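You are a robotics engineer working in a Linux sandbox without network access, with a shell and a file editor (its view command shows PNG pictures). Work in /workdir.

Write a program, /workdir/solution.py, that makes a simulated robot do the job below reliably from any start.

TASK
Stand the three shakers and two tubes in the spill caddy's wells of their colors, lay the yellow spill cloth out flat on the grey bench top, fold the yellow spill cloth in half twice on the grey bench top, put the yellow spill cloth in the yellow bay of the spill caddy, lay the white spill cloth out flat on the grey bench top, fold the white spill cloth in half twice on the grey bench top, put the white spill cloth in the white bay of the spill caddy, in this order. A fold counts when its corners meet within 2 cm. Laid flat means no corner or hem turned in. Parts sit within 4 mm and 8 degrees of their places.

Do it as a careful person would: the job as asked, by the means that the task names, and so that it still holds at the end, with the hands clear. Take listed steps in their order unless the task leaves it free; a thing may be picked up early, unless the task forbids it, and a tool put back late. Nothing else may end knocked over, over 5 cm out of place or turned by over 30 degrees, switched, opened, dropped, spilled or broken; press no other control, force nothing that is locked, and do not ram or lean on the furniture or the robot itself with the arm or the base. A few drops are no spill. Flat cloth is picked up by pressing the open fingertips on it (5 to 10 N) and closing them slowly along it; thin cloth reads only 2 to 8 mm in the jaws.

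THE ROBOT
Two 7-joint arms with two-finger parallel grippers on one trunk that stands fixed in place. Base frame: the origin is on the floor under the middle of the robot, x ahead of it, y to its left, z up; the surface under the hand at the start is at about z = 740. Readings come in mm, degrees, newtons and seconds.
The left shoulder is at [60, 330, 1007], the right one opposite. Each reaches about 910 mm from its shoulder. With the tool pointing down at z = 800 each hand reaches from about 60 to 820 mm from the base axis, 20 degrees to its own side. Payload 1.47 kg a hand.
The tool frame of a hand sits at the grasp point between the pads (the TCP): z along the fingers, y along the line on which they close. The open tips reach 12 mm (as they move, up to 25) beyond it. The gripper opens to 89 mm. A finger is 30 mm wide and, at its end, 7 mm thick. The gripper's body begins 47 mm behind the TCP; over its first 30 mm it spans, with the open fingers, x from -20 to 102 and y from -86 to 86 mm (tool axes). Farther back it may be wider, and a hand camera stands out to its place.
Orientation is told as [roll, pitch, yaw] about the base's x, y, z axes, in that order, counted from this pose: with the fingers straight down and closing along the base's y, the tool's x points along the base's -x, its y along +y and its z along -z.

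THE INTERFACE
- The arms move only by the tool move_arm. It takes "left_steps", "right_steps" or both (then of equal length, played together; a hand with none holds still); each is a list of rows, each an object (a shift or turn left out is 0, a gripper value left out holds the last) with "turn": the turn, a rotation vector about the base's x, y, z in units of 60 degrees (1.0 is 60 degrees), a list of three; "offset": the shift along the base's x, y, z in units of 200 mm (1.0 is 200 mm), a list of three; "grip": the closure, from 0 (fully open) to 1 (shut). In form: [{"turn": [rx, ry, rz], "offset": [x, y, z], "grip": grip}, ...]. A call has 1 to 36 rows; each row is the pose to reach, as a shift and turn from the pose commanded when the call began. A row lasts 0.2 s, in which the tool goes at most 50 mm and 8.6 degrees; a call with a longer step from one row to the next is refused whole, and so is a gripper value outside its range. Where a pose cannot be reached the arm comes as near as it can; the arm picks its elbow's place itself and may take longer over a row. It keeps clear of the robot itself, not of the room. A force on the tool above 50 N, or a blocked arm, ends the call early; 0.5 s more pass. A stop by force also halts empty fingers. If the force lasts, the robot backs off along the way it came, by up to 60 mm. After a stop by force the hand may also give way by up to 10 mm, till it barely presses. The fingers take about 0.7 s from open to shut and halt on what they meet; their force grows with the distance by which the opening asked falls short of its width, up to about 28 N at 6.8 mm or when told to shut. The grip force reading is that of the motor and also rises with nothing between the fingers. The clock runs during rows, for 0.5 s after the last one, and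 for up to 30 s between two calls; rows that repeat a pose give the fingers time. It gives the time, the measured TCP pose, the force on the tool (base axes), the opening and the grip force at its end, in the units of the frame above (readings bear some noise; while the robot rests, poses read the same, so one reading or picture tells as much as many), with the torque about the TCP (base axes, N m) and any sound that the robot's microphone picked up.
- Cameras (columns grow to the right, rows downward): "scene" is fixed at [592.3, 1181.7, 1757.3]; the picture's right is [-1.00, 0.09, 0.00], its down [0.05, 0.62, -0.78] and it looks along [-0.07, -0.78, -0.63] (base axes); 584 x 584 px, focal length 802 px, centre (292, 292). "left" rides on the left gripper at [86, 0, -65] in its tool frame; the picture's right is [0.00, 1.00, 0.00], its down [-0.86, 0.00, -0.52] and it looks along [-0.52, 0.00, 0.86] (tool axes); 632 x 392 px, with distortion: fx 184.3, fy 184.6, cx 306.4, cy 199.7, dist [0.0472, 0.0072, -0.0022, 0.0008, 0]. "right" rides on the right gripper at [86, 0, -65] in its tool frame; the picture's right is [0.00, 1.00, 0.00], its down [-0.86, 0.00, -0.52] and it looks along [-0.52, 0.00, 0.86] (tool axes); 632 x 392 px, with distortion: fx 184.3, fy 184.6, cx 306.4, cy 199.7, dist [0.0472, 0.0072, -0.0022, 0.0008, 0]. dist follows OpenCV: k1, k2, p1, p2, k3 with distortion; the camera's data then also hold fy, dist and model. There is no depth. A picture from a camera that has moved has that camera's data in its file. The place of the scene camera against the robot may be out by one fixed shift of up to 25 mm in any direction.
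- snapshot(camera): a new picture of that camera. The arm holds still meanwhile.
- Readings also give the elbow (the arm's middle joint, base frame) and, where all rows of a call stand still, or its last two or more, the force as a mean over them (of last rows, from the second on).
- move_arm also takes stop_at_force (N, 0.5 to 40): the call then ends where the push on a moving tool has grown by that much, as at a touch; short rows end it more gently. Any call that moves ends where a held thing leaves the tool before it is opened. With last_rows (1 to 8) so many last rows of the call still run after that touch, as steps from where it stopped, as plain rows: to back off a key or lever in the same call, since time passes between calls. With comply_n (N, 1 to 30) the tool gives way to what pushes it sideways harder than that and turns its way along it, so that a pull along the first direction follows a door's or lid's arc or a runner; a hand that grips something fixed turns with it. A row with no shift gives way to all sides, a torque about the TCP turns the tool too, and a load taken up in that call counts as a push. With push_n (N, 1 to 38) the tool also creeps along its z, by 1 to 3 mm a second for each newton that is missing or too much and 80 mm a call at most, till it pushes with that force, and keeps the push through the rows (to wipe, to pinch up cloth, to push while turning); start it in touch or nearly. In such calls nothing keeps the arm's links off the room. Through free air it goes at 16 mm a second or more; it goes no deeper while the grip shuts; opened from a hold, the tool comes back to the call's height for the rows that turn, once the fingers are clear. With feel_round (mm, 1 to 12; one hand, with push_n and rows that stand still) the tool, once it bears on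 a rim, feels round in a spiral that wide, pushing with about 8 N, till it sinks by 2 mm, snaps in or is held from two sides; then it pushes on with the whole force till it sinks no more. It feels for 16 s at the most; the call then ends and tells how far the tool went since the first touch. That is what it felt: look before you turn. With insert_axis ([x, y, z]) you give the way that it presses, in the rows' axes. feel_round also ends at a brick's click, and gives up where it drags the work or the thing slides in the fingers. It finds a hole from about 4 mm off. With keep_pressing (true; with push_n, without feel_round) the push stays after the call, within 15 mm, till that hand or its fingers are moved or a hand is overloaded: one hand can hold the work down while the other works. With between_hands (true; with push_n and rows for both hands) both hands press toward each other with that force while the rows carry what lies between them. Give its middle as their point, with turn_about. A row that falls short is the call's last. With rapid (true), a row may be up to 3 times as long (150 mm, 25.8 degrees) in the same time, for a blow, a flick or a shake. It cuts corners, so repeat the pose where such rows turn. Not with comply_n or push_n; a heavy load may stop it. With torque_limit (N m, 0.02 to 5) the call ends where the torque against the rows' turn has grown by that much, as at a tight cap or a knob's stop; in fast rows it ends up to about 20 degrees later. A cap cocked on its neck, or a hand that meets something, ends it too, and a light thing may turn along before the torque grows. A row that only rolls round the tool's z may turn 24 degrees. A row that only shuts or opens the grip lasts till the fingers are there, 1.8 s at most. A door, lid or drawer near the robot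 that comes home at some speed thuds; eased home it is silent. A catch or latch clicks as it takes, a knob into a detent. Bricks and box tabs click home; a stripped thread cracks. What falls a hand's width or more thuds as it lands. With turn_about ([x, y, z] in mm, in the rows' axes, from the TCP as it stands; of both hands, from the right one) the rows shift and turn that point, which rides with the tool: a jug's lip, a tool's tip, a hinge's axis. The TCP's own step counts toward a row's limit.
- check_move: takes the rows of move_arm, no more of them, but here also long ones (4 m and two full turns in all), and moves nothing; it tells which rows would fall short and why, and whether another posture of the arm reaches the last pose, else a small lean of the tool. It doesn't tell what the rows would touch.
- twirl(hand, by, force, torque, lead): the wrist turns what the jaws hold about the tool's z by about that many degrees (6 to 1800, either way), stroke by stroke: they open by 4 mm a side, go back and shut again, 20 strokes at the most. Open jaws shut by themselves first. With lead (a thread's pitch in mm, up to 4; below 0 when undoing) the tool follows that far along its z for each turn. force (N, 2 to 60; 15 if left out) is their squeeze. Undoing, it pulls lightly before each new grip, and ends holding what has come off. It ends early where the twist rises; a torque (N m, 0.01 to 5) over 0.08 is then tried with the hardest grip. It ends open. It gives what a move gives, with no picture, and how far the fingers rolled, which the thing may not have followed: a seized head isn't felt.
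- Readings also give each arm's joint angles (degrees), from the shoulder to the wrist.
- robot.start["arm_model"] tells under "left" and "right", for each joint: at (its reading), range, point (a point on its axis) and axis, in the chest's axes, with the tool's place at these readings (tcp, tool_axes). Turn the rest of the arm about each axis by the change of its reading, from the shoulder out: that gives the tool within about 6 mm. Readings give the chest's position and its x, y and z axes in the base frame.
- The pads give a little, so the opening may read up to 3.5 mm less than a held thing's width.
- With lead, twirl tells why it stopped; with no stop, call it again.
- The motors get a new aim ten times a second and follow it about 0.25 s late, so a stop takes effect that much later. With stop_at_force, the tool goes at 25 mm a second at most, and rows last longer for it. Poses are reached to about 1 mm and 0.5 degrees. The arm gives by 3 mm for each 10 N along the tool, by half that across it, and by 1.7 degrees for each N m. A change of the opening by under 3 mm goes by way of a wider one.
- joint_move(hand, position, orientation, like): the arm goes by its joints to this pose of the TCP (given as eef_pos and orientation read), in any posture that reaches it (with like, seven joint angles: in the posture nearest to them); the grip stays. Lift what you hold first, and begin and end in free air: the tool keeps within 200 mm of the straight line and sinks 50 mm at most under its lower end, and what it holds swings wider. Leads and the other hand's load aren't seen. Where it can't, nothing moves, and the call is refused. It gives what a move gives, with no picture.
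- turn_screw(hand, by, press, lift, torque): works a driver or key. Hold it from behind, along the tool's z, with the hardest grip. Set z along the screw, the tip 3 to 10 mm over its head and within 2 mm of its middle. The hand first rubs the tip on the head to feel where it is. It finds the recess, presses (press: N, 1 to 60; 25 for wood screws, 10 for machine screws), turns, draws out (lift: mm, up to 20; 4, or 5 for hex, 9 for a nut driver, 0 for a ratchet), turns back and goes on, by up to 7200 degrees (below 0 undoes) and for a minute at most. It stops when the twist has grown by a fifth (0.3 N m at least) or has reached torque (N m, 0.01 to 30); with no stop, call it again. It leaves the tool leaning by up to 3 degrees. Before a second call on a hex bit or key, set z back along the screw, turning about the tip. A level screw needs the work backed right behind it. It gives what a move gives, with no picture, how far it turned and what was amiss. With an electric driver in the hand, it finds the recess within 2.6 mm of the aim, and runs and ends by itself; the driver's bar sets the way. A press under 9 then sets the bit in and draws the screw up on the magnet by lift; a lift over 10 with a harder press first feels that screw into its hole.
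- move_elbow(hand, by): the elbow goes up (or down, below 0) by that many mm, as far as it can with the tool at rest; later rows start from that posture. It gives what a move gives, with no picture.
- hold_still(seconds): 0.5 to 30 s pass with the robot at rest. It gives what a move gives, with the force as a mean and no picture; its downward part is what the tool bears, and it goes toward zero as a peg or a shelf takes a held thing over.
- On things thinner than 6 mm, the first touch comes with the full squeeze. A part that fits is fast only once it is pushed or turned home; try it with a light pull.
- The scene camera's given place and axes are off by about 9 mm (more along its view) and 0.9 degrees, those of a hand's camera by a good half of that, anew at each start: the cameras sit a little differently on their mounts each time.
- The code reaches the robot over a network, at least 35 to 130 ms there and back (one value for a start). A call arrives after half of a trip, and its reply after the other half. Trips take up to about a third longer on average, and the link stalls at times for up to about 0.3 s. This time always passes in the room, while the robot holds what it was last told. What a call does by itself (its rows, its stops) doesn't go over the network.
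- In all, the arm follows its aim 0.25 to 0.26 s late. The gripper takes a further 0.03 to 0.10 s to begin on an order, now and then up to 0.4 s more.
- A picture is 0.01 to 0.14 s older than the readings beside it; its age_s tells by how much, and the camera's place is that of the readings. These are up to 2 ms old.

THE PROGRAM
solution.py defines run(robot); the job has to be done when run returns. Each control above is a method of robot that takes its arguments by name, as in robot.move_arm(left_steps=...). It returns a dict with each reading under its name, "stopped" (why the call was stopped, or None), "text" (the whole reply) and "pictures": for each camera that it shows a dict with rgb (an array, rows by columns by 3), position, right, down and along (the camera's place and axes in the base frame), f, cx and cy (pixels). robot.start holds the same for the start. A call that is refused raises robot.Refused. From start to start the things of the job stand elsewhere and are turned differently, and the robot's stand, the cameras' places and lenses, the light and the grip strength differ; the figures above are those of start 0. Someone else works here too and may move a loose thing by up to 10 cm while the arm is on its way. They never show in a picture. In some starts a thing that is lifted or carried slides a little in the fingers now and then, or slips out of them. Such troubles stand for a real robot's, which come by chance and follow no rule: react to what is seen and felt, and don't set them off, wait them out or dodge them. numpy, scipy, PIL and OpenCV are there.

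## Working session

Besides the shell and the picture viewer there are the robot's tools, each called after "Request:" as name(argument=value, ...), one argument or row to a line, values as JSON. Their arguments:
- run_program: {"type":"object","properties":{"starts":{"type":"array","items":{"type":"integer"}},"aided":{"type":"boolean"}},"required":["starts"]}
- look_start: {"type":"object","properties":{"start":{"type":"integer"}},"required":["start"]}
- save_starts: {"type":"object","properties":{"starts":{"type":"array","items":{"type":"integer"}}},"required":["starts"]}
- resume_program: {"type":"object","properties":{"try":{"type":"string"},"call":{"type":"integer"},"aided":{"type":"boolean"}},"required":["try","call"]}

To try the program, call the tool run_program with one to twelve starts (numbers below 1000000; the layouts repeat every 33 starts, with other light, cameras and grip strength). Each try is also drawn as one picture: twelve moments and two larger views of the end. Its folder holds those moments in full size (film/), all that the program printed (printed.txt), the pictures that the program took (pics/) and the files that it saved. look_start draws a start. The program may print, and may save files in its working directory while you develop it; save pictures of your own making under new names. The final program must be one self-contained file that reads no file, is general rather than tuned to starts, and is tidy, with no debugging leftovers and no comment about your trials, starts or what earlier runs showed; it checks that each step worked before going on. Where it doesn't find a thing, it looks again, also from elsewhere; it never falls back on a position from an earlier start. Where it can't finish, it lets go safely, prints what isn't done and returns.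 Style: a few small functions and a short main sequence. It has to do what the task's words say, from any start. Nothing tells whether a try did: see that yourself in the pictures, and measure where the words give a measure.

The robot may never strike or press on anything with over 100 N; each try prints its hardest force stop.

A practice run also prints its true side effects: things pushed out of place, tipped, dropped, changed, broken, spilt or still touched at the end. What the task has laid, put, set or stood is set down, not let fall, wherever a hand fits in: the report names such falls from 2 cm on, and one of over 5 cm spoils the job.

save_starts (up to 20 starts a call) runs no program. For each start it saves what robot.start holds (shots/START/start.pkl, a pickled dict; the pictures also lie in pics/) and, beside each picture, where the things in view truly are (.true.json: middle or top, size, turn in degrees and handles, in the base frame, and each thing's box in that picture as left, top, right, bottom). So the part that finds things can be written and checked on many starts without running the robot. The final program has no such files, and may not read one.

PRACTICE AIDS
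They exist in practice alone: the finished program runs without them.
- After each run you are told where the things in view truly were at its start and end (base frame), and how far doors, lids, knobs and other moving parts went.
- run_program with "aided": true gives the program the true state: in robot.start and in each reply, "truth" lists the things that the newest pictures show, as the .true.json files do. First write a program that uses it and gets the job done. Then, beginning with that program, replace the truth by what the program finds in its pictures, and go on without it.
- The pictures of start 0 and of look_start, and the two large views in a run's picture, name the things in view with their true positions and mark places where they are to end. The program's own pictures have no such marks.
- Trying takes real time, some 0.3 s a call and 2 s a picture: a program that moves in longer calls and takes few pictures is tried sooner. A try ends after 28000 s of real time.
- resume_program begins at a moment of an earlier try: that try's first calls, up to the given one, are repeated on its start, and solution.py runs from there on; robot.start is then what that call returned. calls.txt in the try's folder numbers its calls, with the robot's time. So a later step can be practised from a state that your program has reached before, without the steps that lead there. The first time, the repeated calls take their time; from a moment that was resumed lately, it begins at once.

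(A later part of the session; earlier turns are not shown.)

```bash
cd /workdir && cat dev/parts/50_bottles.py dev/parts/60_outline.py
```

```text
# ---------------------------------------------------------------- bottles

GRIP_DEPTH = 15.0           # the TCP sits this far under the top of a cap
HOVER = 886.0               # TCP height with the fingertips just above the tallest bottle
CARRY = 950.0
LEANS = (0, 15, 28, 40, 48, 56, 63)


def jaws_for(colour):
    return 2 * BOTTLES[colour][0] + 26


def best_stance(room, hand, colour, xy, foot, lean):
    """The best pose with that lean for holding a bottle that stands at xy, or None."""
    obstacles, found = room.obstacles(without=colour), []
    for swing in range(-150, 151, 15):
        turn = bearing(hand, xy) + swing
        p = pose(xy, foot + BOTTLES[colour][1] - GRIP_DEPTH, turn, lean * towards(turn))
        reach = min(slack(hand, p), slack(hand, at_height(p, CARRY)))
        free = room.clearance(p, jaws_for(colour), obstacles) if reach > 3 else 0
        if free > 5:
            found.append((min(free, 25) + 0.3 * min(reach, 40) - 0.03 * abs(swing), swing, p))
    return max(found)[2] if found else None


def carry_way(start, end):
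    """Poses at carrying height between two stances, along which a held bottle stays upright."""
    lean = np.linalg.norm(end[4:])
    return [pose(p, CARRY, p[3], lean * towards(p[3])) for p in np.linspace(start, end, 7)]


def free_spots(room, colour):
    """Bare places for putting a bottle down, those best reached by both hands first."""
    xy = BENCH_GRID.xy[::8, ::8]
    free = (ndimage.distance_transform_edt(room.bare)[::8, ::8] * BENCH_GRID.step > 45) & (beyond_caddy(room.caddy, xy) > 70)
    for name, place in room.bottles.items():
        if place is not None and name != colour and name not in room.seated:
            free &= np.linalg.norm(xy - place, axis=-1) > 120
    return sorted(xy[free], key=lambda spot: gap(spot, (500, -20)))[:6]


def plan_transfer(room, colour, direct):
    """(hand, pick pose, put pose) for a bottle: to its well if `direct`, else to a handier spot; or None."""
    start = room.bottles[colour]
    goals = [room.well(colour)] if direct else [spot for spot in free_spots(room, colour) if gap(spot, start) > 60]
    for lean in LEANS:
        for hand in [RIGHT] if direct else [RIGHT, LEFT]:
            pick = best_stance(room, hand, colour, start, BENCH, lean)
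            for goal in goals if pick is not None else []:
                put = best_stance(room, hand, colour, goal, FLOOR if direct else BENCH, lean)
                if put is not None and way_slack(hand, carry_way(pick, put)) > 0:
                    return hand, pick, put
        if direct and lean >= 40:
            break
    return None


def holds_bottle(rig, hand, colour):
    return abs(rig.opening(hand) - 2 * BOTTLES[colour][0] + 1) < 5


def let_go(rig, hand, opening):
    rig.fingers([hand], [opening])
    rig.move({hand: at_height(rig.aim[hand], max(CARRY, rig.aim[hand][2]))}, step=25)


def grasp_bottle(rig, hand, colour):
    """Shuts the fingers and lifts; tells whether the bottle came along."""
    rig.fingers([hand], [2 * BOTTLES[colour][0] + 6, 0])
    if holds_bottle(rig, hand, colour):
        rig.move({hand: at_height(rig.aim[hand], CARRY)}, step=25)
    else:
        let_go(rig, hand, jaws_for(colour))
    return holds_bottle(rig, hand, colour)


def pick_bottle(rig, room, hand, colour, pick):
    """Lifts a standing bottle; returns how far its axis lies to the camera side of the TCP, or None."""
    travel(rig, hand, [at_height(pick, CARRY), at_height(pick, HOVER)], opening=FULL_OPEN)
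    seen = measure_cap(rig.look(hand), colour, BENCH + BOTTLES[colour][1], pick)
    room.bottles[colour] = seen = seen if seen is not None and room.inside(seen) > 10 else None
    print("seen", colour, seen, pick[3:])  #DEV
    if seen is None:
        room.misses.append((colour, pick))
    if seen is None or gap(seen, pick) > 12:
        return None
    pick = pose(seen, *pick[2:4], pick[4:])
    rig.move({hand: at_height(pick, HOVER - 8)}, opening=jaws_for(colour), settle=2)
    room.bottles[colour] = None
    if not rig.move({hand: pick}, step=12, stop_at_force=5):
        return let_go(rig, hand, jaws_for(colour))
    offset = (seen - rig.pose[hand][:2]) @ towards(pick[3])
    if grasp_bottle(rig, hand, colour):
        return offset
    return room.misses.append((colour, pick))


def lower_bottle(rig, hand, put):
    """Lowers the held bottle till it bears on something; tells whether that is about as low as `put`."""
    rig.move({hand: raised(put, -8)}, step=12, stop_at_force=4)
    return rig.pose[hand][2] < put[2] + 16


def over_well(rig, room, colour, put):
    """Carries the held bottle over its well, wherever the caddy now is; returns the stance there, or None."""
    lean = np.linalg.norm(put[4:])
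    for _ in range(3):
        if put is None or not rig.move({RIGHT: carry_way(rig.aim[RIGHT], put)}, settle=2):
            return None
        if not caddy_in_place(room, rig.look(RIGHT)):
            find_caddy(rig, room, room.caddy[:2])
            if gap(put, room.well(colour)) < 12:
                rig.move({RIGHT: at_height(put, CARRY)}, settle=2)
        if gap(put, room.well(colour)) < 12:
            return put if holds_bottle(rig, RIGHT, colour) else None
        put = best_stance(room, RIGHT, colour, room.well(colour), FLOOR, lean)
    return None


def insert_bottle(rig, put):
    """Lowers the held bottle into the well under it, feeling for the hole if it lands on the rim."""
    on_rim = raised(put, RIM - FLOOR)
    rig.move({RIGHT: at_height(put, CARRY - 8)})
    for _ in range(3):
        if lower_bottle(rig, RIGHT, put):
            return True
        if rig.pose[RIGHT][2] > on_rim[2] + 14:
            return False
        touched = rig.pose[RIGHT][2]
        rig.move({RIGHT: at_height(put, touched + 4)})
    if lower_bottle(rig, RIGHT, put):
        return True
    rig.fingers([RIGHT], [0, 0], push_n=6, feel_round=5, insert_axis=[0, 0, -1])
    return rig.pose[RIGHT][2] < put[2] + 16


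def put_down(rig, room, hand, colour, way):
    rig.move({hand: way[:-1]}, settle=1)
    if holds_bottle(rig, hand, colour):
        lower_bottle(rig, hand, way[-1])
    let_go(rig, hand, jaws_for(colour))
    room.misses.clear()


def free_stance(room, hand, colour, lean):
    stances = (best_stance(room, hand, colour, spot, BENCH, lean) for spot in free_spots(room, colour))
    stance = next((p for p in stances if p is not None), None)
    if stance is None:
        raise Trouble(f"there is no free spot for the {colour} bottle")
    return stance


def set_aside(rig, room, hand, colour, put):
    put_down(rig, room, hand, colour, carry_way(rig.aim[hand], put) + [put])
    room.bottles[colour] = put[:2]


def is_seated(room, view, colour):
    cap = Grid.around(room.well(colour), 60, 2.0)
    inside = np.linalg.norm(cap.xy - room.well(colour), axis=-1) < BOTTLES[colour][0] - 4
    return coloured(view.sample(cap.at(FLOOR + BOTTLES[colour][1]))[0], colour)[inside].mean() > 0.75


def transfer(rig, room, colour, direct, plan):
    hand, pick, put = plan
    lean = np.linalg.norm(put[4:])
    offset = pick_bottle(rig, room, hand, colour, pick)
    if offset is None:
        return
    if not direct:
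        return set_aside(rig, room, hand, colour, put)
    put = over_well(rig, room, colour, put)
    print("well", colour, room.well(colour), offset, room.caddy)  #DEV
    if put is not None and insert_bottle(rig, pose(room.well(colour) - offset * towards(put[3]), *put[2:4], put[4:])):
        let_go(rig, hand, jaws_for(colour))
        view = rig.look(hand)
        caddy_in_place(room, view)
        if is_seated(room, view, colour):
            room.seated.add(colour)
    elif holds_bottle(rig, hand, colour):
        rig.move({hand: at_height(rig.aim[hand], CARRY)}, step=25)
        set_aside(rig, room, hand, colour, free_stance(room, hand, colour, lean))


def fallen_grips(room, colour, lying):
    """Ways to take a fallen bottle, as (hand, pose, whether it can then be stood up); the best first."""
    axis, obstacles, jaws = towards(lying[2]), room.obstacles(without=colour), jaws_for(colour)
    for hand in (RIGHT, LEFT):
        near_cap = lying[:2] + (BOTTLES[colour][1] / 2 - 18) * axis
        p = pose(near_cap, BENCH + 31, wrist_turn(hand, near_cap, lying[2]), -30 * axis)
        if way_slack(hand, [p, at_height(p, CARRY)]) > 3 and room.clearance(p, jaws, obstacles) > 6:
            yield hand, p, True
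    options = []
    for hand, flip, lean, swing in itertools.product(HANDS, (0, 180), (0, 10, 20, 30, 40, 50), (0, -35, 35)):
        slant = lean * towards(bearing(hand, lying) + swing)
        askew = abs(slant @ perp(axis))
        p = tips_at(lying[:2], 1.5 + abs(slant @ axis) / 4 + askew * jaws / 110, wrist_turn(hand, lying, lying[2] + flip), slant)
        if askew < 36 and way_slack(hand, [p, at_height(p, CARRY)]) > 0:
            options.append((askew + lean / 4 - min(room.clearance(raised(p, 34), jaws, obstacles), 15), hand, p))
    for _, hand, p in sorted(options, key=lambda option: option[0]):
        yield hand, p, False


def raise_fallen(rig, room, colour):
    """Stands a fallen bottle on a free spot, or first lays it there if the slanted hand cannot get at it."""
    rough, room.bottles[colour] = room.bottles[colour], None
    views = [look_at(rig, RIGHT if rough[1] < 150 else LEFT, rough[:2] + shift, 1030) for shift in ((0, 45), (-30, -45))]
    grid = Grid.around(rough, 160, 2.0)
    standing, fit = spot_cap(views, colour, BENCH + BOTTLES[colour][1], grid, room.inside(grid.xy) > 10)
    if fit > 0.55:
        room.bottles[colour] = standing
        return
    lying, fit = spot_fallen(views, colour, grid, room.inside(grid.xy) > 10)
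    hand, pick, stands = next(fallen_grips(room, colour, lying), (None, None, None))
    print("fallen", colour, lying, fit, hand, pick)  #DEV
    if fit < 0.55 or hand is None:
        return room.misses.append((colour, rough))
    put = free_stance(room, hand, colour, 60 if stands else 0)
    if not stands:
        turn = wrist_turn(hand, put, bearing(hand, put) - 50 * SIDE[hand] + pick[3] - lying[2])
        put = pose(put, pick[2] + 3, *((pick[3], pick[4:]) if pick[4:].any() else (turn,)))
    travel(rig, hand, [at_height(pick, CARRY), at_height(pick, HOVER)], opening=jaws_for(colour))
    if not rig.move({hand: pick}, step=12, stop_at_force=5):
        rig.move({hand: raised(rig.aim[hand], 3)})
    if grasp_bottle(rig, hand, colour):
        put_down(rig, room, hand, colour, [pose(put, CARRY, put[3]), at_height(put, CARRY), put])


def next_transfer(room):
    """The handiest bottle to move next, as (colour, direct, plan), or None."""
    waiting = [colour for colour in BOTTLES.keys() - room.seated if room.bottles[colour] is not None]
    waiting.sort(key=lambda colour: gap(room.bottles[colour], shoulder(RIGHT)))
    for direct in (True, False):
        plans = [(colour, direct, plan) for colour in waiting for plan in [plan_transfer(room, colour, direct)] if plan]
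        if plans:
            return min(plans, key=lambda choice: np.linalg.norm(choice[2][1][4:]))
    return None


def stock_bottles(rig, room):
    for _ in range(30):
        waiting = [colour for colour in BOTTLES if colour not in room.seated]
        if not waiting:
            return
        if any(room.bottles[colour] is None for colour in waiting):
            survey(rig, room)
        fallen = [colour for colour in waiting if room.bottles[colour] is not None and len(room.bottles[colour]) == 3]
        choice = None if fallen else next_transfer(room)
        print("transfer", choice and choice[:2], {c: room.bottles[c] for c in waiting}, choice and choice[2])  #DEV
        if fallen:
            raise_fallen(rig, room, fallen[0])
        elif choice is not None:
            transfer(rig, room, *choice)
        else:
            room.bottles[waiting[0]] = None
    raise Trouble("not in their wells: " + ", ".join(waiting))


# ---------------------------------------------------------------- seeing a cloth

SHEET = 250.0               # side of a spill cloth
CLOTH = BENCH + 3.0


def yellowness(rgb):
    hue = hue_and_saturation(rgb)[0]
    return (1 - rgb[..., 2] / rgb[..., 1]) * (abs(hue - 52) < 20) / 0.7


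def whiteness(rgb):
    smooth = cv2.GaussianBlur(rgb, (0, 0), 1.0)
    vivid = ndimage.binary_dilation(hue_and_saturation(smooth)[1] > 0.24, iterations=2)
    level = 3 * warmth(smooth) + np.log(rgb[..., 1])
    dull = ~vivid & (rgb[..., 1] > 0.5 * np.median(rgb[..., 1]))
    return (level - np.percentile(level[dull], 42)) * ~vivid / 0.45 if dull.any() else 0 * level


CLOTH_FEATURES = {"yellow": yellowness, "white": whiteness}
Corner = collections.namedtuple("Corner", "place back ahead angle flaw index")


class Outline:
    """The rim of a cloth as seen from above: points 1 mm apart, anticlockwise, and its corners."""

    def __init__(self, mask, grid):
        contour = max(cv2.findContours(mask.astype(np.uint8), cv2.RETR_EXTERNAL, cv2.CHAIN_APPROX_NONE)[0], key=len)
        loop = ndimage.gaussian_filter1d(grid.place(contour[:, 0, ::-1]), 1.2, axis=0, mode="wrap")
        loop = np.vstack([loop, loop[:1]])
        run = np.r_[0, np.cumsum(np.linalg.norm(np.diff(loop, axis=0), axis=1))]
        self.points = np.stack([np.interp(np.arange(run[-1]), run, loop[:, k]) for k in (0, 1)], 1)
        self.area, self.centre = mask.sum() * grid.step ** 2, grid.xy[mask].mean(axis=0)
        self.corners = [self.corner(index) for index in self.bends()]

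    def depth(self, xy):
        """How far a point lies inside the outline; below zero outside."""
        return cv2.pointPolygonTest(self.points.astype(np.float32), (float(xy[0]), float(xy[1])), True)

    def rim(self, inside, out):
        """Where a line from a point inside the outline leaves it."""
        return next(inside + d * out for d in itertools.count() if self.depth(inside + d * out) < 0.5)

    def side(self, direction):
        """The outward direction of that side of the outline which most nearly faces this way."""
        long = self.box()[1]
        return max((long, -long, perp(long), -perp(long)), key=lambda side: side @ direction)

    def between(self, first, second):
        """The points from one corner anticlockwise to another."""
        return np.roll(self.points, -first.index, 0)[:(second.index - first.index) % len(self.points) + 1]

    def bends(self, reach=22):
        back, ahead = (np.roll(self.points, k, 0) - self.points for k in (reach, -reach))
        angles = np.degrees(np.arctan2(ahead[:, 0] * back[:, 1] - ahead[:, 1] * back[:, 0], (back * ahead).sum(1))) % 360
        return np.flatnonzero((angles < 140) & (angles == ndimage.minimum_filter1d(angles, 2 * reach + 1, mode="wrap")))

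    def corner(self, index):
        """The bend at that point; its flaw is near zero if it is sharp and square, like a corner of the cloth."""
        lines = []
        for sign in (-1, 1):
            side = self.points.take(index + sign * np.arange(8, 42), axis=0, mode="wrap")
            direction = np.linalg.svd(side - side.mean(0))[2][0]
            lines += [side.mean(0), direction * np.sign(direction @ (side[-1] - side[0]))]
        start, back, end, ahead = lines
        tip = start + back * np.linalg.lstsq(np.c_[back, -ahead], end - start, rcond=None)[0][0]
        blunt = np.linalg.norm(self.points - tip, axis=1).min()
        angle = math.degrees(math.acos(np.clip(back @ ahead, -1, 1)))
        flaw = abs(angle - 88) / 16 + max(blunt - 2, 0) / 4
        return Corner(tip if blunt < 6 else self.points[index], back, ahead, angle, flaw, index)

    def box(self):
        """The smallest rectangle round the cloth: its middle, the direction of its long side, and both sides."""
        middle, sides, turn = cv2.minAreaRect(self.points.astype(np.float32))
        return np.array(middle), towards(turn + 90 * (sides[1] > sides[0])), max(sides), min(sides)


def cloth_mask(views, room, colour, grid):
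    """The cells covered by that cloth, and the cells that are in sight."""
    feature, seen = mosaic(views, grid, CLOTH, CLOTH_FEATURES[colour])
    valid = seen & (beyond_caddy(room.caddy, grid.xy) > 2) & (room.inside(grid.xy) > (14 if colour == "white" else -80))
    bare = (valid & ~ndimage.binary_dilation(feature > 0.45, iterations=int(12 / grid.step))).astype(np.float32)
    blur = lambda image: cv2.GaussianBlur(image, (0, 0), 45 / grid.step)
    mask = valid & (feature - blur(feature * bare) / (blur(bare) + 0.02) > 0.45)
    mask = ndimage.binary_fill_holes(ndimage.binary_closing(mask, iterations=2))
    return biggest_blob(ndimage.binary_opening(mask)), seen


def trace_cloth(rig, room, colour):
    """The cloth's outline, from as many pictures as it takes to see all round it; None if it is not there."""
    views, spot = [], room.cloths[colour]
    while True:
        hand = RIGHT if gap(room.cloths[colour], shoulder(RIGHT)) < 760 and room.cloths[colour][1] < room.zone[1] + 170 else LEFT
        views.append(look_at(rig, hand, spot, 1120))
        grid = Grid.around(room.cloths[colour], 330, 1.5)
        mask, seen = cloth_mask(views, room, colour, grid)
        if mask.sum() * grid.step ** 2 < 3000:
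            return None
        room.cloths[colour] = grid.xy[mask].mean(axis=0)
        unseen = ndimage.binary_dilation(mask, iterations=4) & ~seen
        if not unseen.any() or len(views) == 3:
            report(Outline(mask, grid), views, colour)  #DEV
            return Outline(mask, grid)
        spot = (grid.xy[biggest_blob(unseen)].mean(axis=0) * 2 + room.cloths[colour]) / 3


def report(o, views, colour):  #DEV
    import glob  #DEV
    g = Grid.around(o.centre, 210, 1.25); im = np.dstack([mosaic(views, g, CLOTH, lambda r: r[..., k])[0] for k in (2, 1, 0)])  #DEV
    im = np.clip(im, 0, 255).astype("u1")[::-1, ::-1].copy(); px = lambda p: tuple(int(v) for v in ((g.xy[-1, -1] - p) / 1.25)[::-1])  #DEV
    for p in o.points[::12]: cv2.circle(im, px(p), 0, (0, 0, 255), 1)  #DEV
    for c in o.corners: cv2.putText(im, f"{c.angle:.0f}/{c.flaw:.1f}", px(c.place), 0, .4, (255, 0, 0), 1)  #DEV
    n = len(glob.glob("o_*.png")); b = o.box()  #DEV
    cv2.putText(im, f"{P.get('tag', '')} {o.area ** .5:.0f} {b[2]:.0f}x{b[3]:.0f}", (3, 330), 0, .5, (0, 0, 255), 1); cv2.imwrite(f"o_{n:02d}_{colour}.png", im)  #DEV
    print("SEE", n, colour, P.get("tag"), len(views), o.centre, f"side {o.area ** .5:.1f} box {b[2]:.1f} {b[3]:.1f}", [(round(c.angle), round(float(c.flaw), 1)) for c in o.corners])  #DEV
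P = {}  #DEV
```

```bash
cd /workdir && cat dev/parts/70_cloth.py
```

```text
# ---------------------------------------------------------------- handling a cloth

LAYER = 2.2                 # thickness of one layer of cloth
PINCH = 50.0                # opening from which a pleat is pinched up
ABOVE = 880.0
OUT, HOME = np.array([1.0, 0.0]), np.array([-1.0, 0.0])


def choose_zone(room, colour):
    """The middle of the free lane on the bench in which that cloth is laid out and folded."""
    xy = BENCH_GRID.xy[BENCH_GRID.xy[..., 0] < 680]
    right = max([room.low[1], *xy[beyond_caddy(room.caddy, xy) < 8][:, 1]])
    left = room.high[1] - (160 if colour == "yellow" else 20)
    y = (left + right) / 2 if left - right < 440 else np.clip(20, right + 220, left - 220)
    room.zone = np.array([room.low[0] + 200, y])


def holding(rig, hands):
    return all(rig.opening(hand) > 1.2 for hand in hands)


def keeping_still(side, least=10):
    """The stance for which the finger on that side stays where it is while the jaws move."""
    return lambda opening: pose(-np.array(side) * max(opening, least) / 2, 0, 0)


def withdraw(rig, hands):
    """Draws open fingers back along the tool, then up."""
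    clear = {hand: drawn_back(rig.aim[hand], 45) for hand in hands}
    rig.move({hand: [p, within_reach(hand, pose(p, max(ABOVE + 40, p[2]), p[3]))] for hand, p in clear.items()}, step=25)


def release(rig, hands, opening=PINCH, still=(0.0, 0.0)):
    """Lets go of the cloth, after lowering it if it still hangs from a hand."""
    aloft = [hand for hand in hands if holding(rig, [hand]) and rig.pose[hand][2] > BENCH + 85]
    if aloft:
        rig.move({hand: at_height(rig.aim[hand], ABOVE - 30) for hand in aloft}, step=25)
        rig.move({hand: at_height(rig.aim[hand], BENCH + 55) for hand in aloft}, step=12, stop_at_force=4)
    thickness = max(10, *(rig.opening(hand) for hand in hands))
    openings = [0, *np.linspace(thickness, opening, 6)[1:], opening] if any(still) else [opening]
    rig.fingers(hands, openings, keeping_still(still, thickness))
    withdraw(rig, hands)


def hover(rig, grips, width):
    if len(grips) == 1:
        (hand, p), = grips.items()
        way = [at_height(p, TRAVEL - 30)] * (gap(p, rig.aim[hand]) > 150) + [at_height(p, ABOVE)]
        travel(rig, hand, way, opening=width)
    else:
        rig.move({hand: [at_height(p, TRAVEL - 30), at_height(p, ABOVE)] for hand, p in grips.items()}, opening=width, settle=1)


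def pinch(rig, grips, width=PINCH, force=7):
    """Pinches up a pleat with each hand; a hand that comes up empty tries again, wider and harder."""
    hover(rig, grips, width)
    empty = dict(grips)
    for jaws, push in ((width, force), (width + 14, force + 3)):
        rig.move({hand: raised(p, 32) for hand, p in empty.items()}, step=25, settle=1, opening=jaws)
        rig.move(empty, step=6, stop_at_force=5)
        rig.fingers(list(empty), [jaws, jaws, jaws, jaws / 2, 0, 0], push_n=push)
        print("PINCH", jaws, push, [rig.opening(hand) for hand in grips])  #DEV
        empty = {hand: p for hand, p in grips.items() if not holding(rig, [hand])}
        if not empty:
            return True
        rig.move({hand: raised(rig.aim[hand], 32) for hand in empty})
    release(rig, list(grips))
    return False


def trail(end, direction, profile):
    """Poses that come to `end` in that direction; the profile gives how far back and how much higher each is."""
    return [end + [*(-back * direction), up, 0, 0, 0] for back, up in profile]


def strip_off(rig, room, hand):
    """Frees a hand of a cloth that may have caught on a finger: trails it onto the lane, where the other hand pins it."""
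    helper, side = other(hand), np.array([0.0, SIDE[hand]])
    way = trail(tips_at(room.zone + 40 * side, 14, 90 * SIDE[hand], -22 * side), side, ((190, 270), (170, 170), (30, 16), (0, 0)))
    pin = tips_at(room.zone - 40 * side, LAYER, 90 * SIDE[helper], 22 * side)
    travel(rig, hand, way[0], opening=36)
    rig.move({hand: way[:-1]}, step=28)
    rig.move({hand: way[-1]}, step=12, stop_at_force=5)
    rig.move({helper: [at_height(pin, TRAVEL - 30) - [*(80 * side), 0, 0, 0, 0], raised(pin, 40)]}, step=30, opening=24, settle=1)
    rig.move({helper: pin}, step=6, stop_at_force=5)
    rig.fingers([helper], [24] * 4, push_n=12, keep_pressing=True)
    for leaving in (hand, helper):
        back = drawn_back(rig.aim[leaving], 110)
        rig.move({leaving: [back, at_height(back, TRAVEL - 30) + [0, 60 * SIDE[leaving], 0, 0, 0, 0]]}, step=20)


def see_cloth(rig, room, colour):
    """The cloth's outline. If it is not where it was left, the fingers are cleared and the whole bench is searched."""
    for _ in range(3):
        expected = room.cloths.setdefault(colour, room.zone)
        outline = trace_cloth(rig, room, colour)
        if outline is not None and gap(outline.centre, expected) < 175:
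            return outline
        print("NOTE cloth lost", expected, outline and outline.centre)  #DEV
        for hand in HANDS:
            strip_off(rig, room, hand)
        survey(rig, room)
    raise Trouble(f"the {colour} cloth was not found")


def easiest_grip(room, spots):
    """The handiest way to pinch at one of the (rating, spot, height, turn) given, as (hand, pose)."""
    options, obstacles = [], room.obstacles(None)
    for (rating, spot, height, turn), hand, flip, lean in itertools.product(spots, HANDS, (0, 180), (0, 15, 30, 42)):
        p = tips_at(spot, height + lean / 5, wrist_turn(hand, spot, turn + flip), lean * towards(bearing(hand, spot)))
        home = pose(room.zone, 900, p[3])
        reach = way_slack(hand, [p, at_height(p, TRAVEL - 30), home])
        if reach > 3 and room.inside(spot) > 30 and room.clearance(p, PINCH, obstacles) > 5:
            options.append((rating + lean / 20 - min(reach, 60) / 200 + room.chance.random() / 2, hand, p))
    if not options:
        raise Trouble("the cloth is out of reach")
    return min(options, key=lambda option: option[0])[1:]


def slide_in(rig, room, outline):
    """Draws the cloth over the bench to the middle of the lane, by the rim that faces it."""
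    way = room.zone + [20, 0] - outline.centre
    rim = outline.rim(outline.centre, unit(way))
    hand, p = easiest_grip(room, [(back / 30 + swing / 30, rim - back * unit(way), LAYER, heading(way) + 90 + swing)
                                  for back in (32, 60, 90) for swing in (0, 45, 90)])
    if pinch(rig, {hand: p}):
        end = tips_at(p[:2] + way, 8, p[3])
        rig.move({hand: [raised(p, 10), raised(end, 4), end]}, step=30)
        release(rig, [hand], still=-unit(way))


def corner_spots(outline):
    """Places for pinching the cloth, as easiest_grip takes them; free corners are best."""
    yield 4, outline.centre, LAYER, 0
    for corner in outline.corners:
        inward = unit(corner.back + corner.ahead)
        depth = np.clip(27 / math.tan(math.radians(min(corner.angle, 120) / 2)) + 9, 32, 55)
        yield doubt(corner), corner.place + depth * inward, LAYER, heading(inward)


def drag_out(rig, room, spots):
    """Lifts the cloth by one of those spots till it hangs free, and draws it out along the lane; tells whether it got hold."""
    hand, p = easiest_grip(room, spots)
    if not pinch(rig, {hand: p}):
        return False
    x, y = room.low[0] + 85, room.zone[1]
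    turn = wrist_turn(hand, room.zone, 90 * SIDE[hand])
    lift = [at_height(p, 860), at_height(p, 950), within_reach(hand, pose((x + 290, y), 1090, turn, (20, 0)))]
    if rig.move({hand: lift}, step=35, settle=3):
        rig.move({hand: [lift[-1] + [10, 0, -20, 0, 0, 0], pose((x + 40, y), 810, turn), tips_at((x, y), 8, turn)]}, step=28)
    release(rig, [hand])
    return True


def doubt(corner):
    """Near zero for what looks like a free corner of the cloth; pointed tips mostly hide one."""
    return min(corner.flaw, 1.4 if corner.angle < 75 else 2.2)


def end_grip(outline, corner, side, chord, turning):
    """The spot nearest to a corner where both fingers, closing across the rim, stand on cloth; and the rim's way."""
    rim = side if side @ chord > 0.6 and corner.flaw < 1.5 else chord
    inward = turning * perp(rim)
    for along, deep in sorted(itertools.product(range(20, 84, 5), range(29, 60, 5)), key=lambda step: step[0] + 1.5 * step[1]):
        spot = corner.place + along * rim + deep * inward
        if all(outline.depth(spot + u * rim + v * inward) > 0 for u in (-8, 8) for v in (-25, 27)):
            return spot, heading(-rim)
    return None


def hem_way(room, turns, width, direction):
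    """The ways of both hands that lay a hanging sheet down along the lane."""
    end = room.low[0] + (105 if direction[0] < 0 else 365)
    profile = ((290, 234), (282, 206), (205, 168), (30, 16), (0, 0))
    ways = {hand: trail(tips_at((end, room.zone[1] + SIDE[hand] * width / 2), 7, turns[hand]), direction, profile) for hand in HANDS}
    for way in ways.values():
        way[0][4] = way[1][4] = 8.0 * (direction[0] < 0)
    return ways


def swing_round(grips, ends):
    """Ways of both hands up from their grips and on to those poses, in which the line between them turns evenly."""
    first, last = (np.array([at_height(grips[hand], 900) for hand in HANDS]), np.array([ends[hand] for hand in HANDS]))
    before, after = (pair[0, :2] - pair[1, :2] for pair in (first, last))
    ways = {hand: [] for hand in HANDS}
    for share in np.linspace(0, 1, 5):
        pair = first + share * (last - first)
        half = towards(heading(before) + share * wrap(heading(after) - heading(before))) * np.interp(share, (0, 1), (gap(*first), gap(*last))) / 2
        for hand, p in zip(HANDS, pair):
            ways[hand].append(pose(pair[:, :2].mean(axis=0) + SIDE[hand] * half, *p[2:4], p[4:]))
    return ways


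def edge_grips(room, outline, first, second):
    """Poses for both hands on the rim between two corners, their turns and the direction for laying it; or None.

    The sheet is laid toward the strip of cloth outside the grips, which would otherwise end up turned over.
    """
    chord = unit(second.place - first.place)
    ends = [end_grip(outline, first, first.ahead, chord, 1), end_grip(outline, second, second.back, -chord, -1)]
    if None in ends:
        return None
    width, obstacles = gap(ends[0][0], ends[1][0]), room.obstacles(None)
    for flips in ((0, 0), (180, 0), (0, 180)):
        splay = np.clip((135 + sum(flips) / 3.6 - width) / 3, 0, 20)
        for order, direction in sorted(((ends, HOME), (ends[::-1], OUT)), key=lambda way: way[0][1][0][1] - way[0][0][0][1] + 30 * way[1][0]):
            line = unit(order[0][0] - order[1][0])
            swing = wrap(90 - heading(line))
            grips, turns = {}, {}
            for hand, (spot, outward), flip in zip(HANDS, order, flips):
                grips[hand] = tips_at(spot, LAYER + splay / 5, wrist_turn(hand, spot, outward + flip), -splay * SIDE[hand] * line)
                turns[hand] = grips[hand][3] + swing + wrap(90 * SIDE[hand] + flip - grips[hand][3] - swing)
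            ways = hem_way(room, turns, max(width, 170), direction)
            lifts = swing_round(grips, {hand: way[0] - [0, 0, 0, 0, 0, SIDE[hand] * splay] for hand, way in ways.items()})
            if abs(swing) < 120 and splay < 20 and all(
                    way_slack(hand, [at_height(grips[hand], TRAVEL - 30), grips[hand], *lifts[hand], *ways[hand]]) > 0
                    and room.clearance(grips[hand], PINCH, obstacles) > 5 for hand in HANDS) and all(
                    hand_distance(left, PINCH, hand_points(right, PINCH)) > 4 for left, right in zip(*lifts.values())):
                return grips, turns, direction
    return None


def find_hem(room, outline, shun):
    """A plan for lifting the cloth by the two corners that most likely end one hem, or None.

    The longer one of the vectors in `shun`, the more the rim on that side is avoided.
    """
    rated = []
    for first, second in itertools.permutations(outline.corners, 2):
        length = gap(first.place, second.place)
        outward = -perp(unit(second.place - first.place))
        outside = (outline.between(first, second) - first.place) @ outward
        if 150 < length < 285 and outside.max() < 45:
            odd = doubt(first) + doubt(second) + abs(length - SHEET + 5) / 35 + (outside.max() - outside.min()) / 25
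            rated.append((odd + max([0, *(side @ outward for side in shun)]) + room.chance.random() / 2, first, second))
    plans = (edge_grips(room, outline, first, second) for _, first, second in sorted(rated, key=lambda pair: pair[0]))
    return next((plan for plan in plans if plan is not None), None)


def lay_out(rig, room, grips, turns, direction, doubled):
    """Lifts the cloth by one hem with both hands, draws the hem taut and lays the sheet down.

    A `doubled` cloth is pinched lightly, so that its lower layer stays behind.
    """
    if not pinch(rig, grips, *((42, 3.5) if doubled else (PINCH, 6))):
        return
    start = hem_way(room, turns, gap(*grips.values()), direction)
    for hand, way in start.items():
        way[0][5] = -SIDE[hand] * np.linalg.norm(grips[hand][4:])
    if rig.move(swing_round(grips, {hand: way[0] for hand, way in start.items()}), step=30, settle=3):
        rig.move({hand: way[0] for hand, way in hem_way(room, turns, SHEET - 20, direction).items()}, step=2.5, stop_at_force=1.5)
        width = gap(*rig.aim.values()) - 12
        print("taut", gap(*grips.values()), width, rig.force(LEFT), rig.force(RIGHT), direction, grips)  #DEV
        rig.move(hem_way(room, turns, width, direction), step=25)
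    release(rig, HANDS, still=-direction)


def is_flat(outline, least_side):
    _, _, length, width = outline.box()
    square = len(outline.corners) == 4 and all(corner.flaw < 1.5 and corner.angle < 106 for corner in outline.corners)
    return square and width > SHEET - 12 and outline.area > max(0.95 * length * width, least_side ** 2)


def flatten(rig, room, colour, misfolded):
    """Lays the cloth out by its hems till it is flat; where no hem shows, draws it out by one corner.

    A `misfolded` cloth is opened by its near hem and then given a quarter turn, or its creases would misfold it again.
    """
    near_misses, shun = 0, [4 * OUT] * misfolded
    while rig.has_time():
        outline = see_cloth(rig, room, colour)
        if misfolded and outline.area > 0.88 * SHEET ** 2:
            misfolded, shun = False, [4 * OUT, 4 * HOME]
        elif is_flat(outline, SHEET - 9 - min(0.5 * near_misses, 5)):
            return outline
        near_misses += outline.area > 0.88 * SHEET ** 2
        plan, shun = find_hem(room, outline, shun), []
        if gap(outline.centre, room.zone) > 160:
            P["tag"] = "slide"  #DEV
            slide_in(rig, room, outline)
        elif plan is None:
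            P["tag"] = "drag"  #DEV
            drag_out(rig, room, corner_spots(outline))
        else:
            P["tag"] = "lay"  #DEV
            lay_out(rig, room, *plan, doubled=150 ** 2 < outline.area < 195 ** 2)
            shun = [1.8 * plan[2]]
        room.cloths[colour] = room.zone + [30, 0]
    raise Trouble(f"the time ran out before the {colour} cloth lay flat")
```

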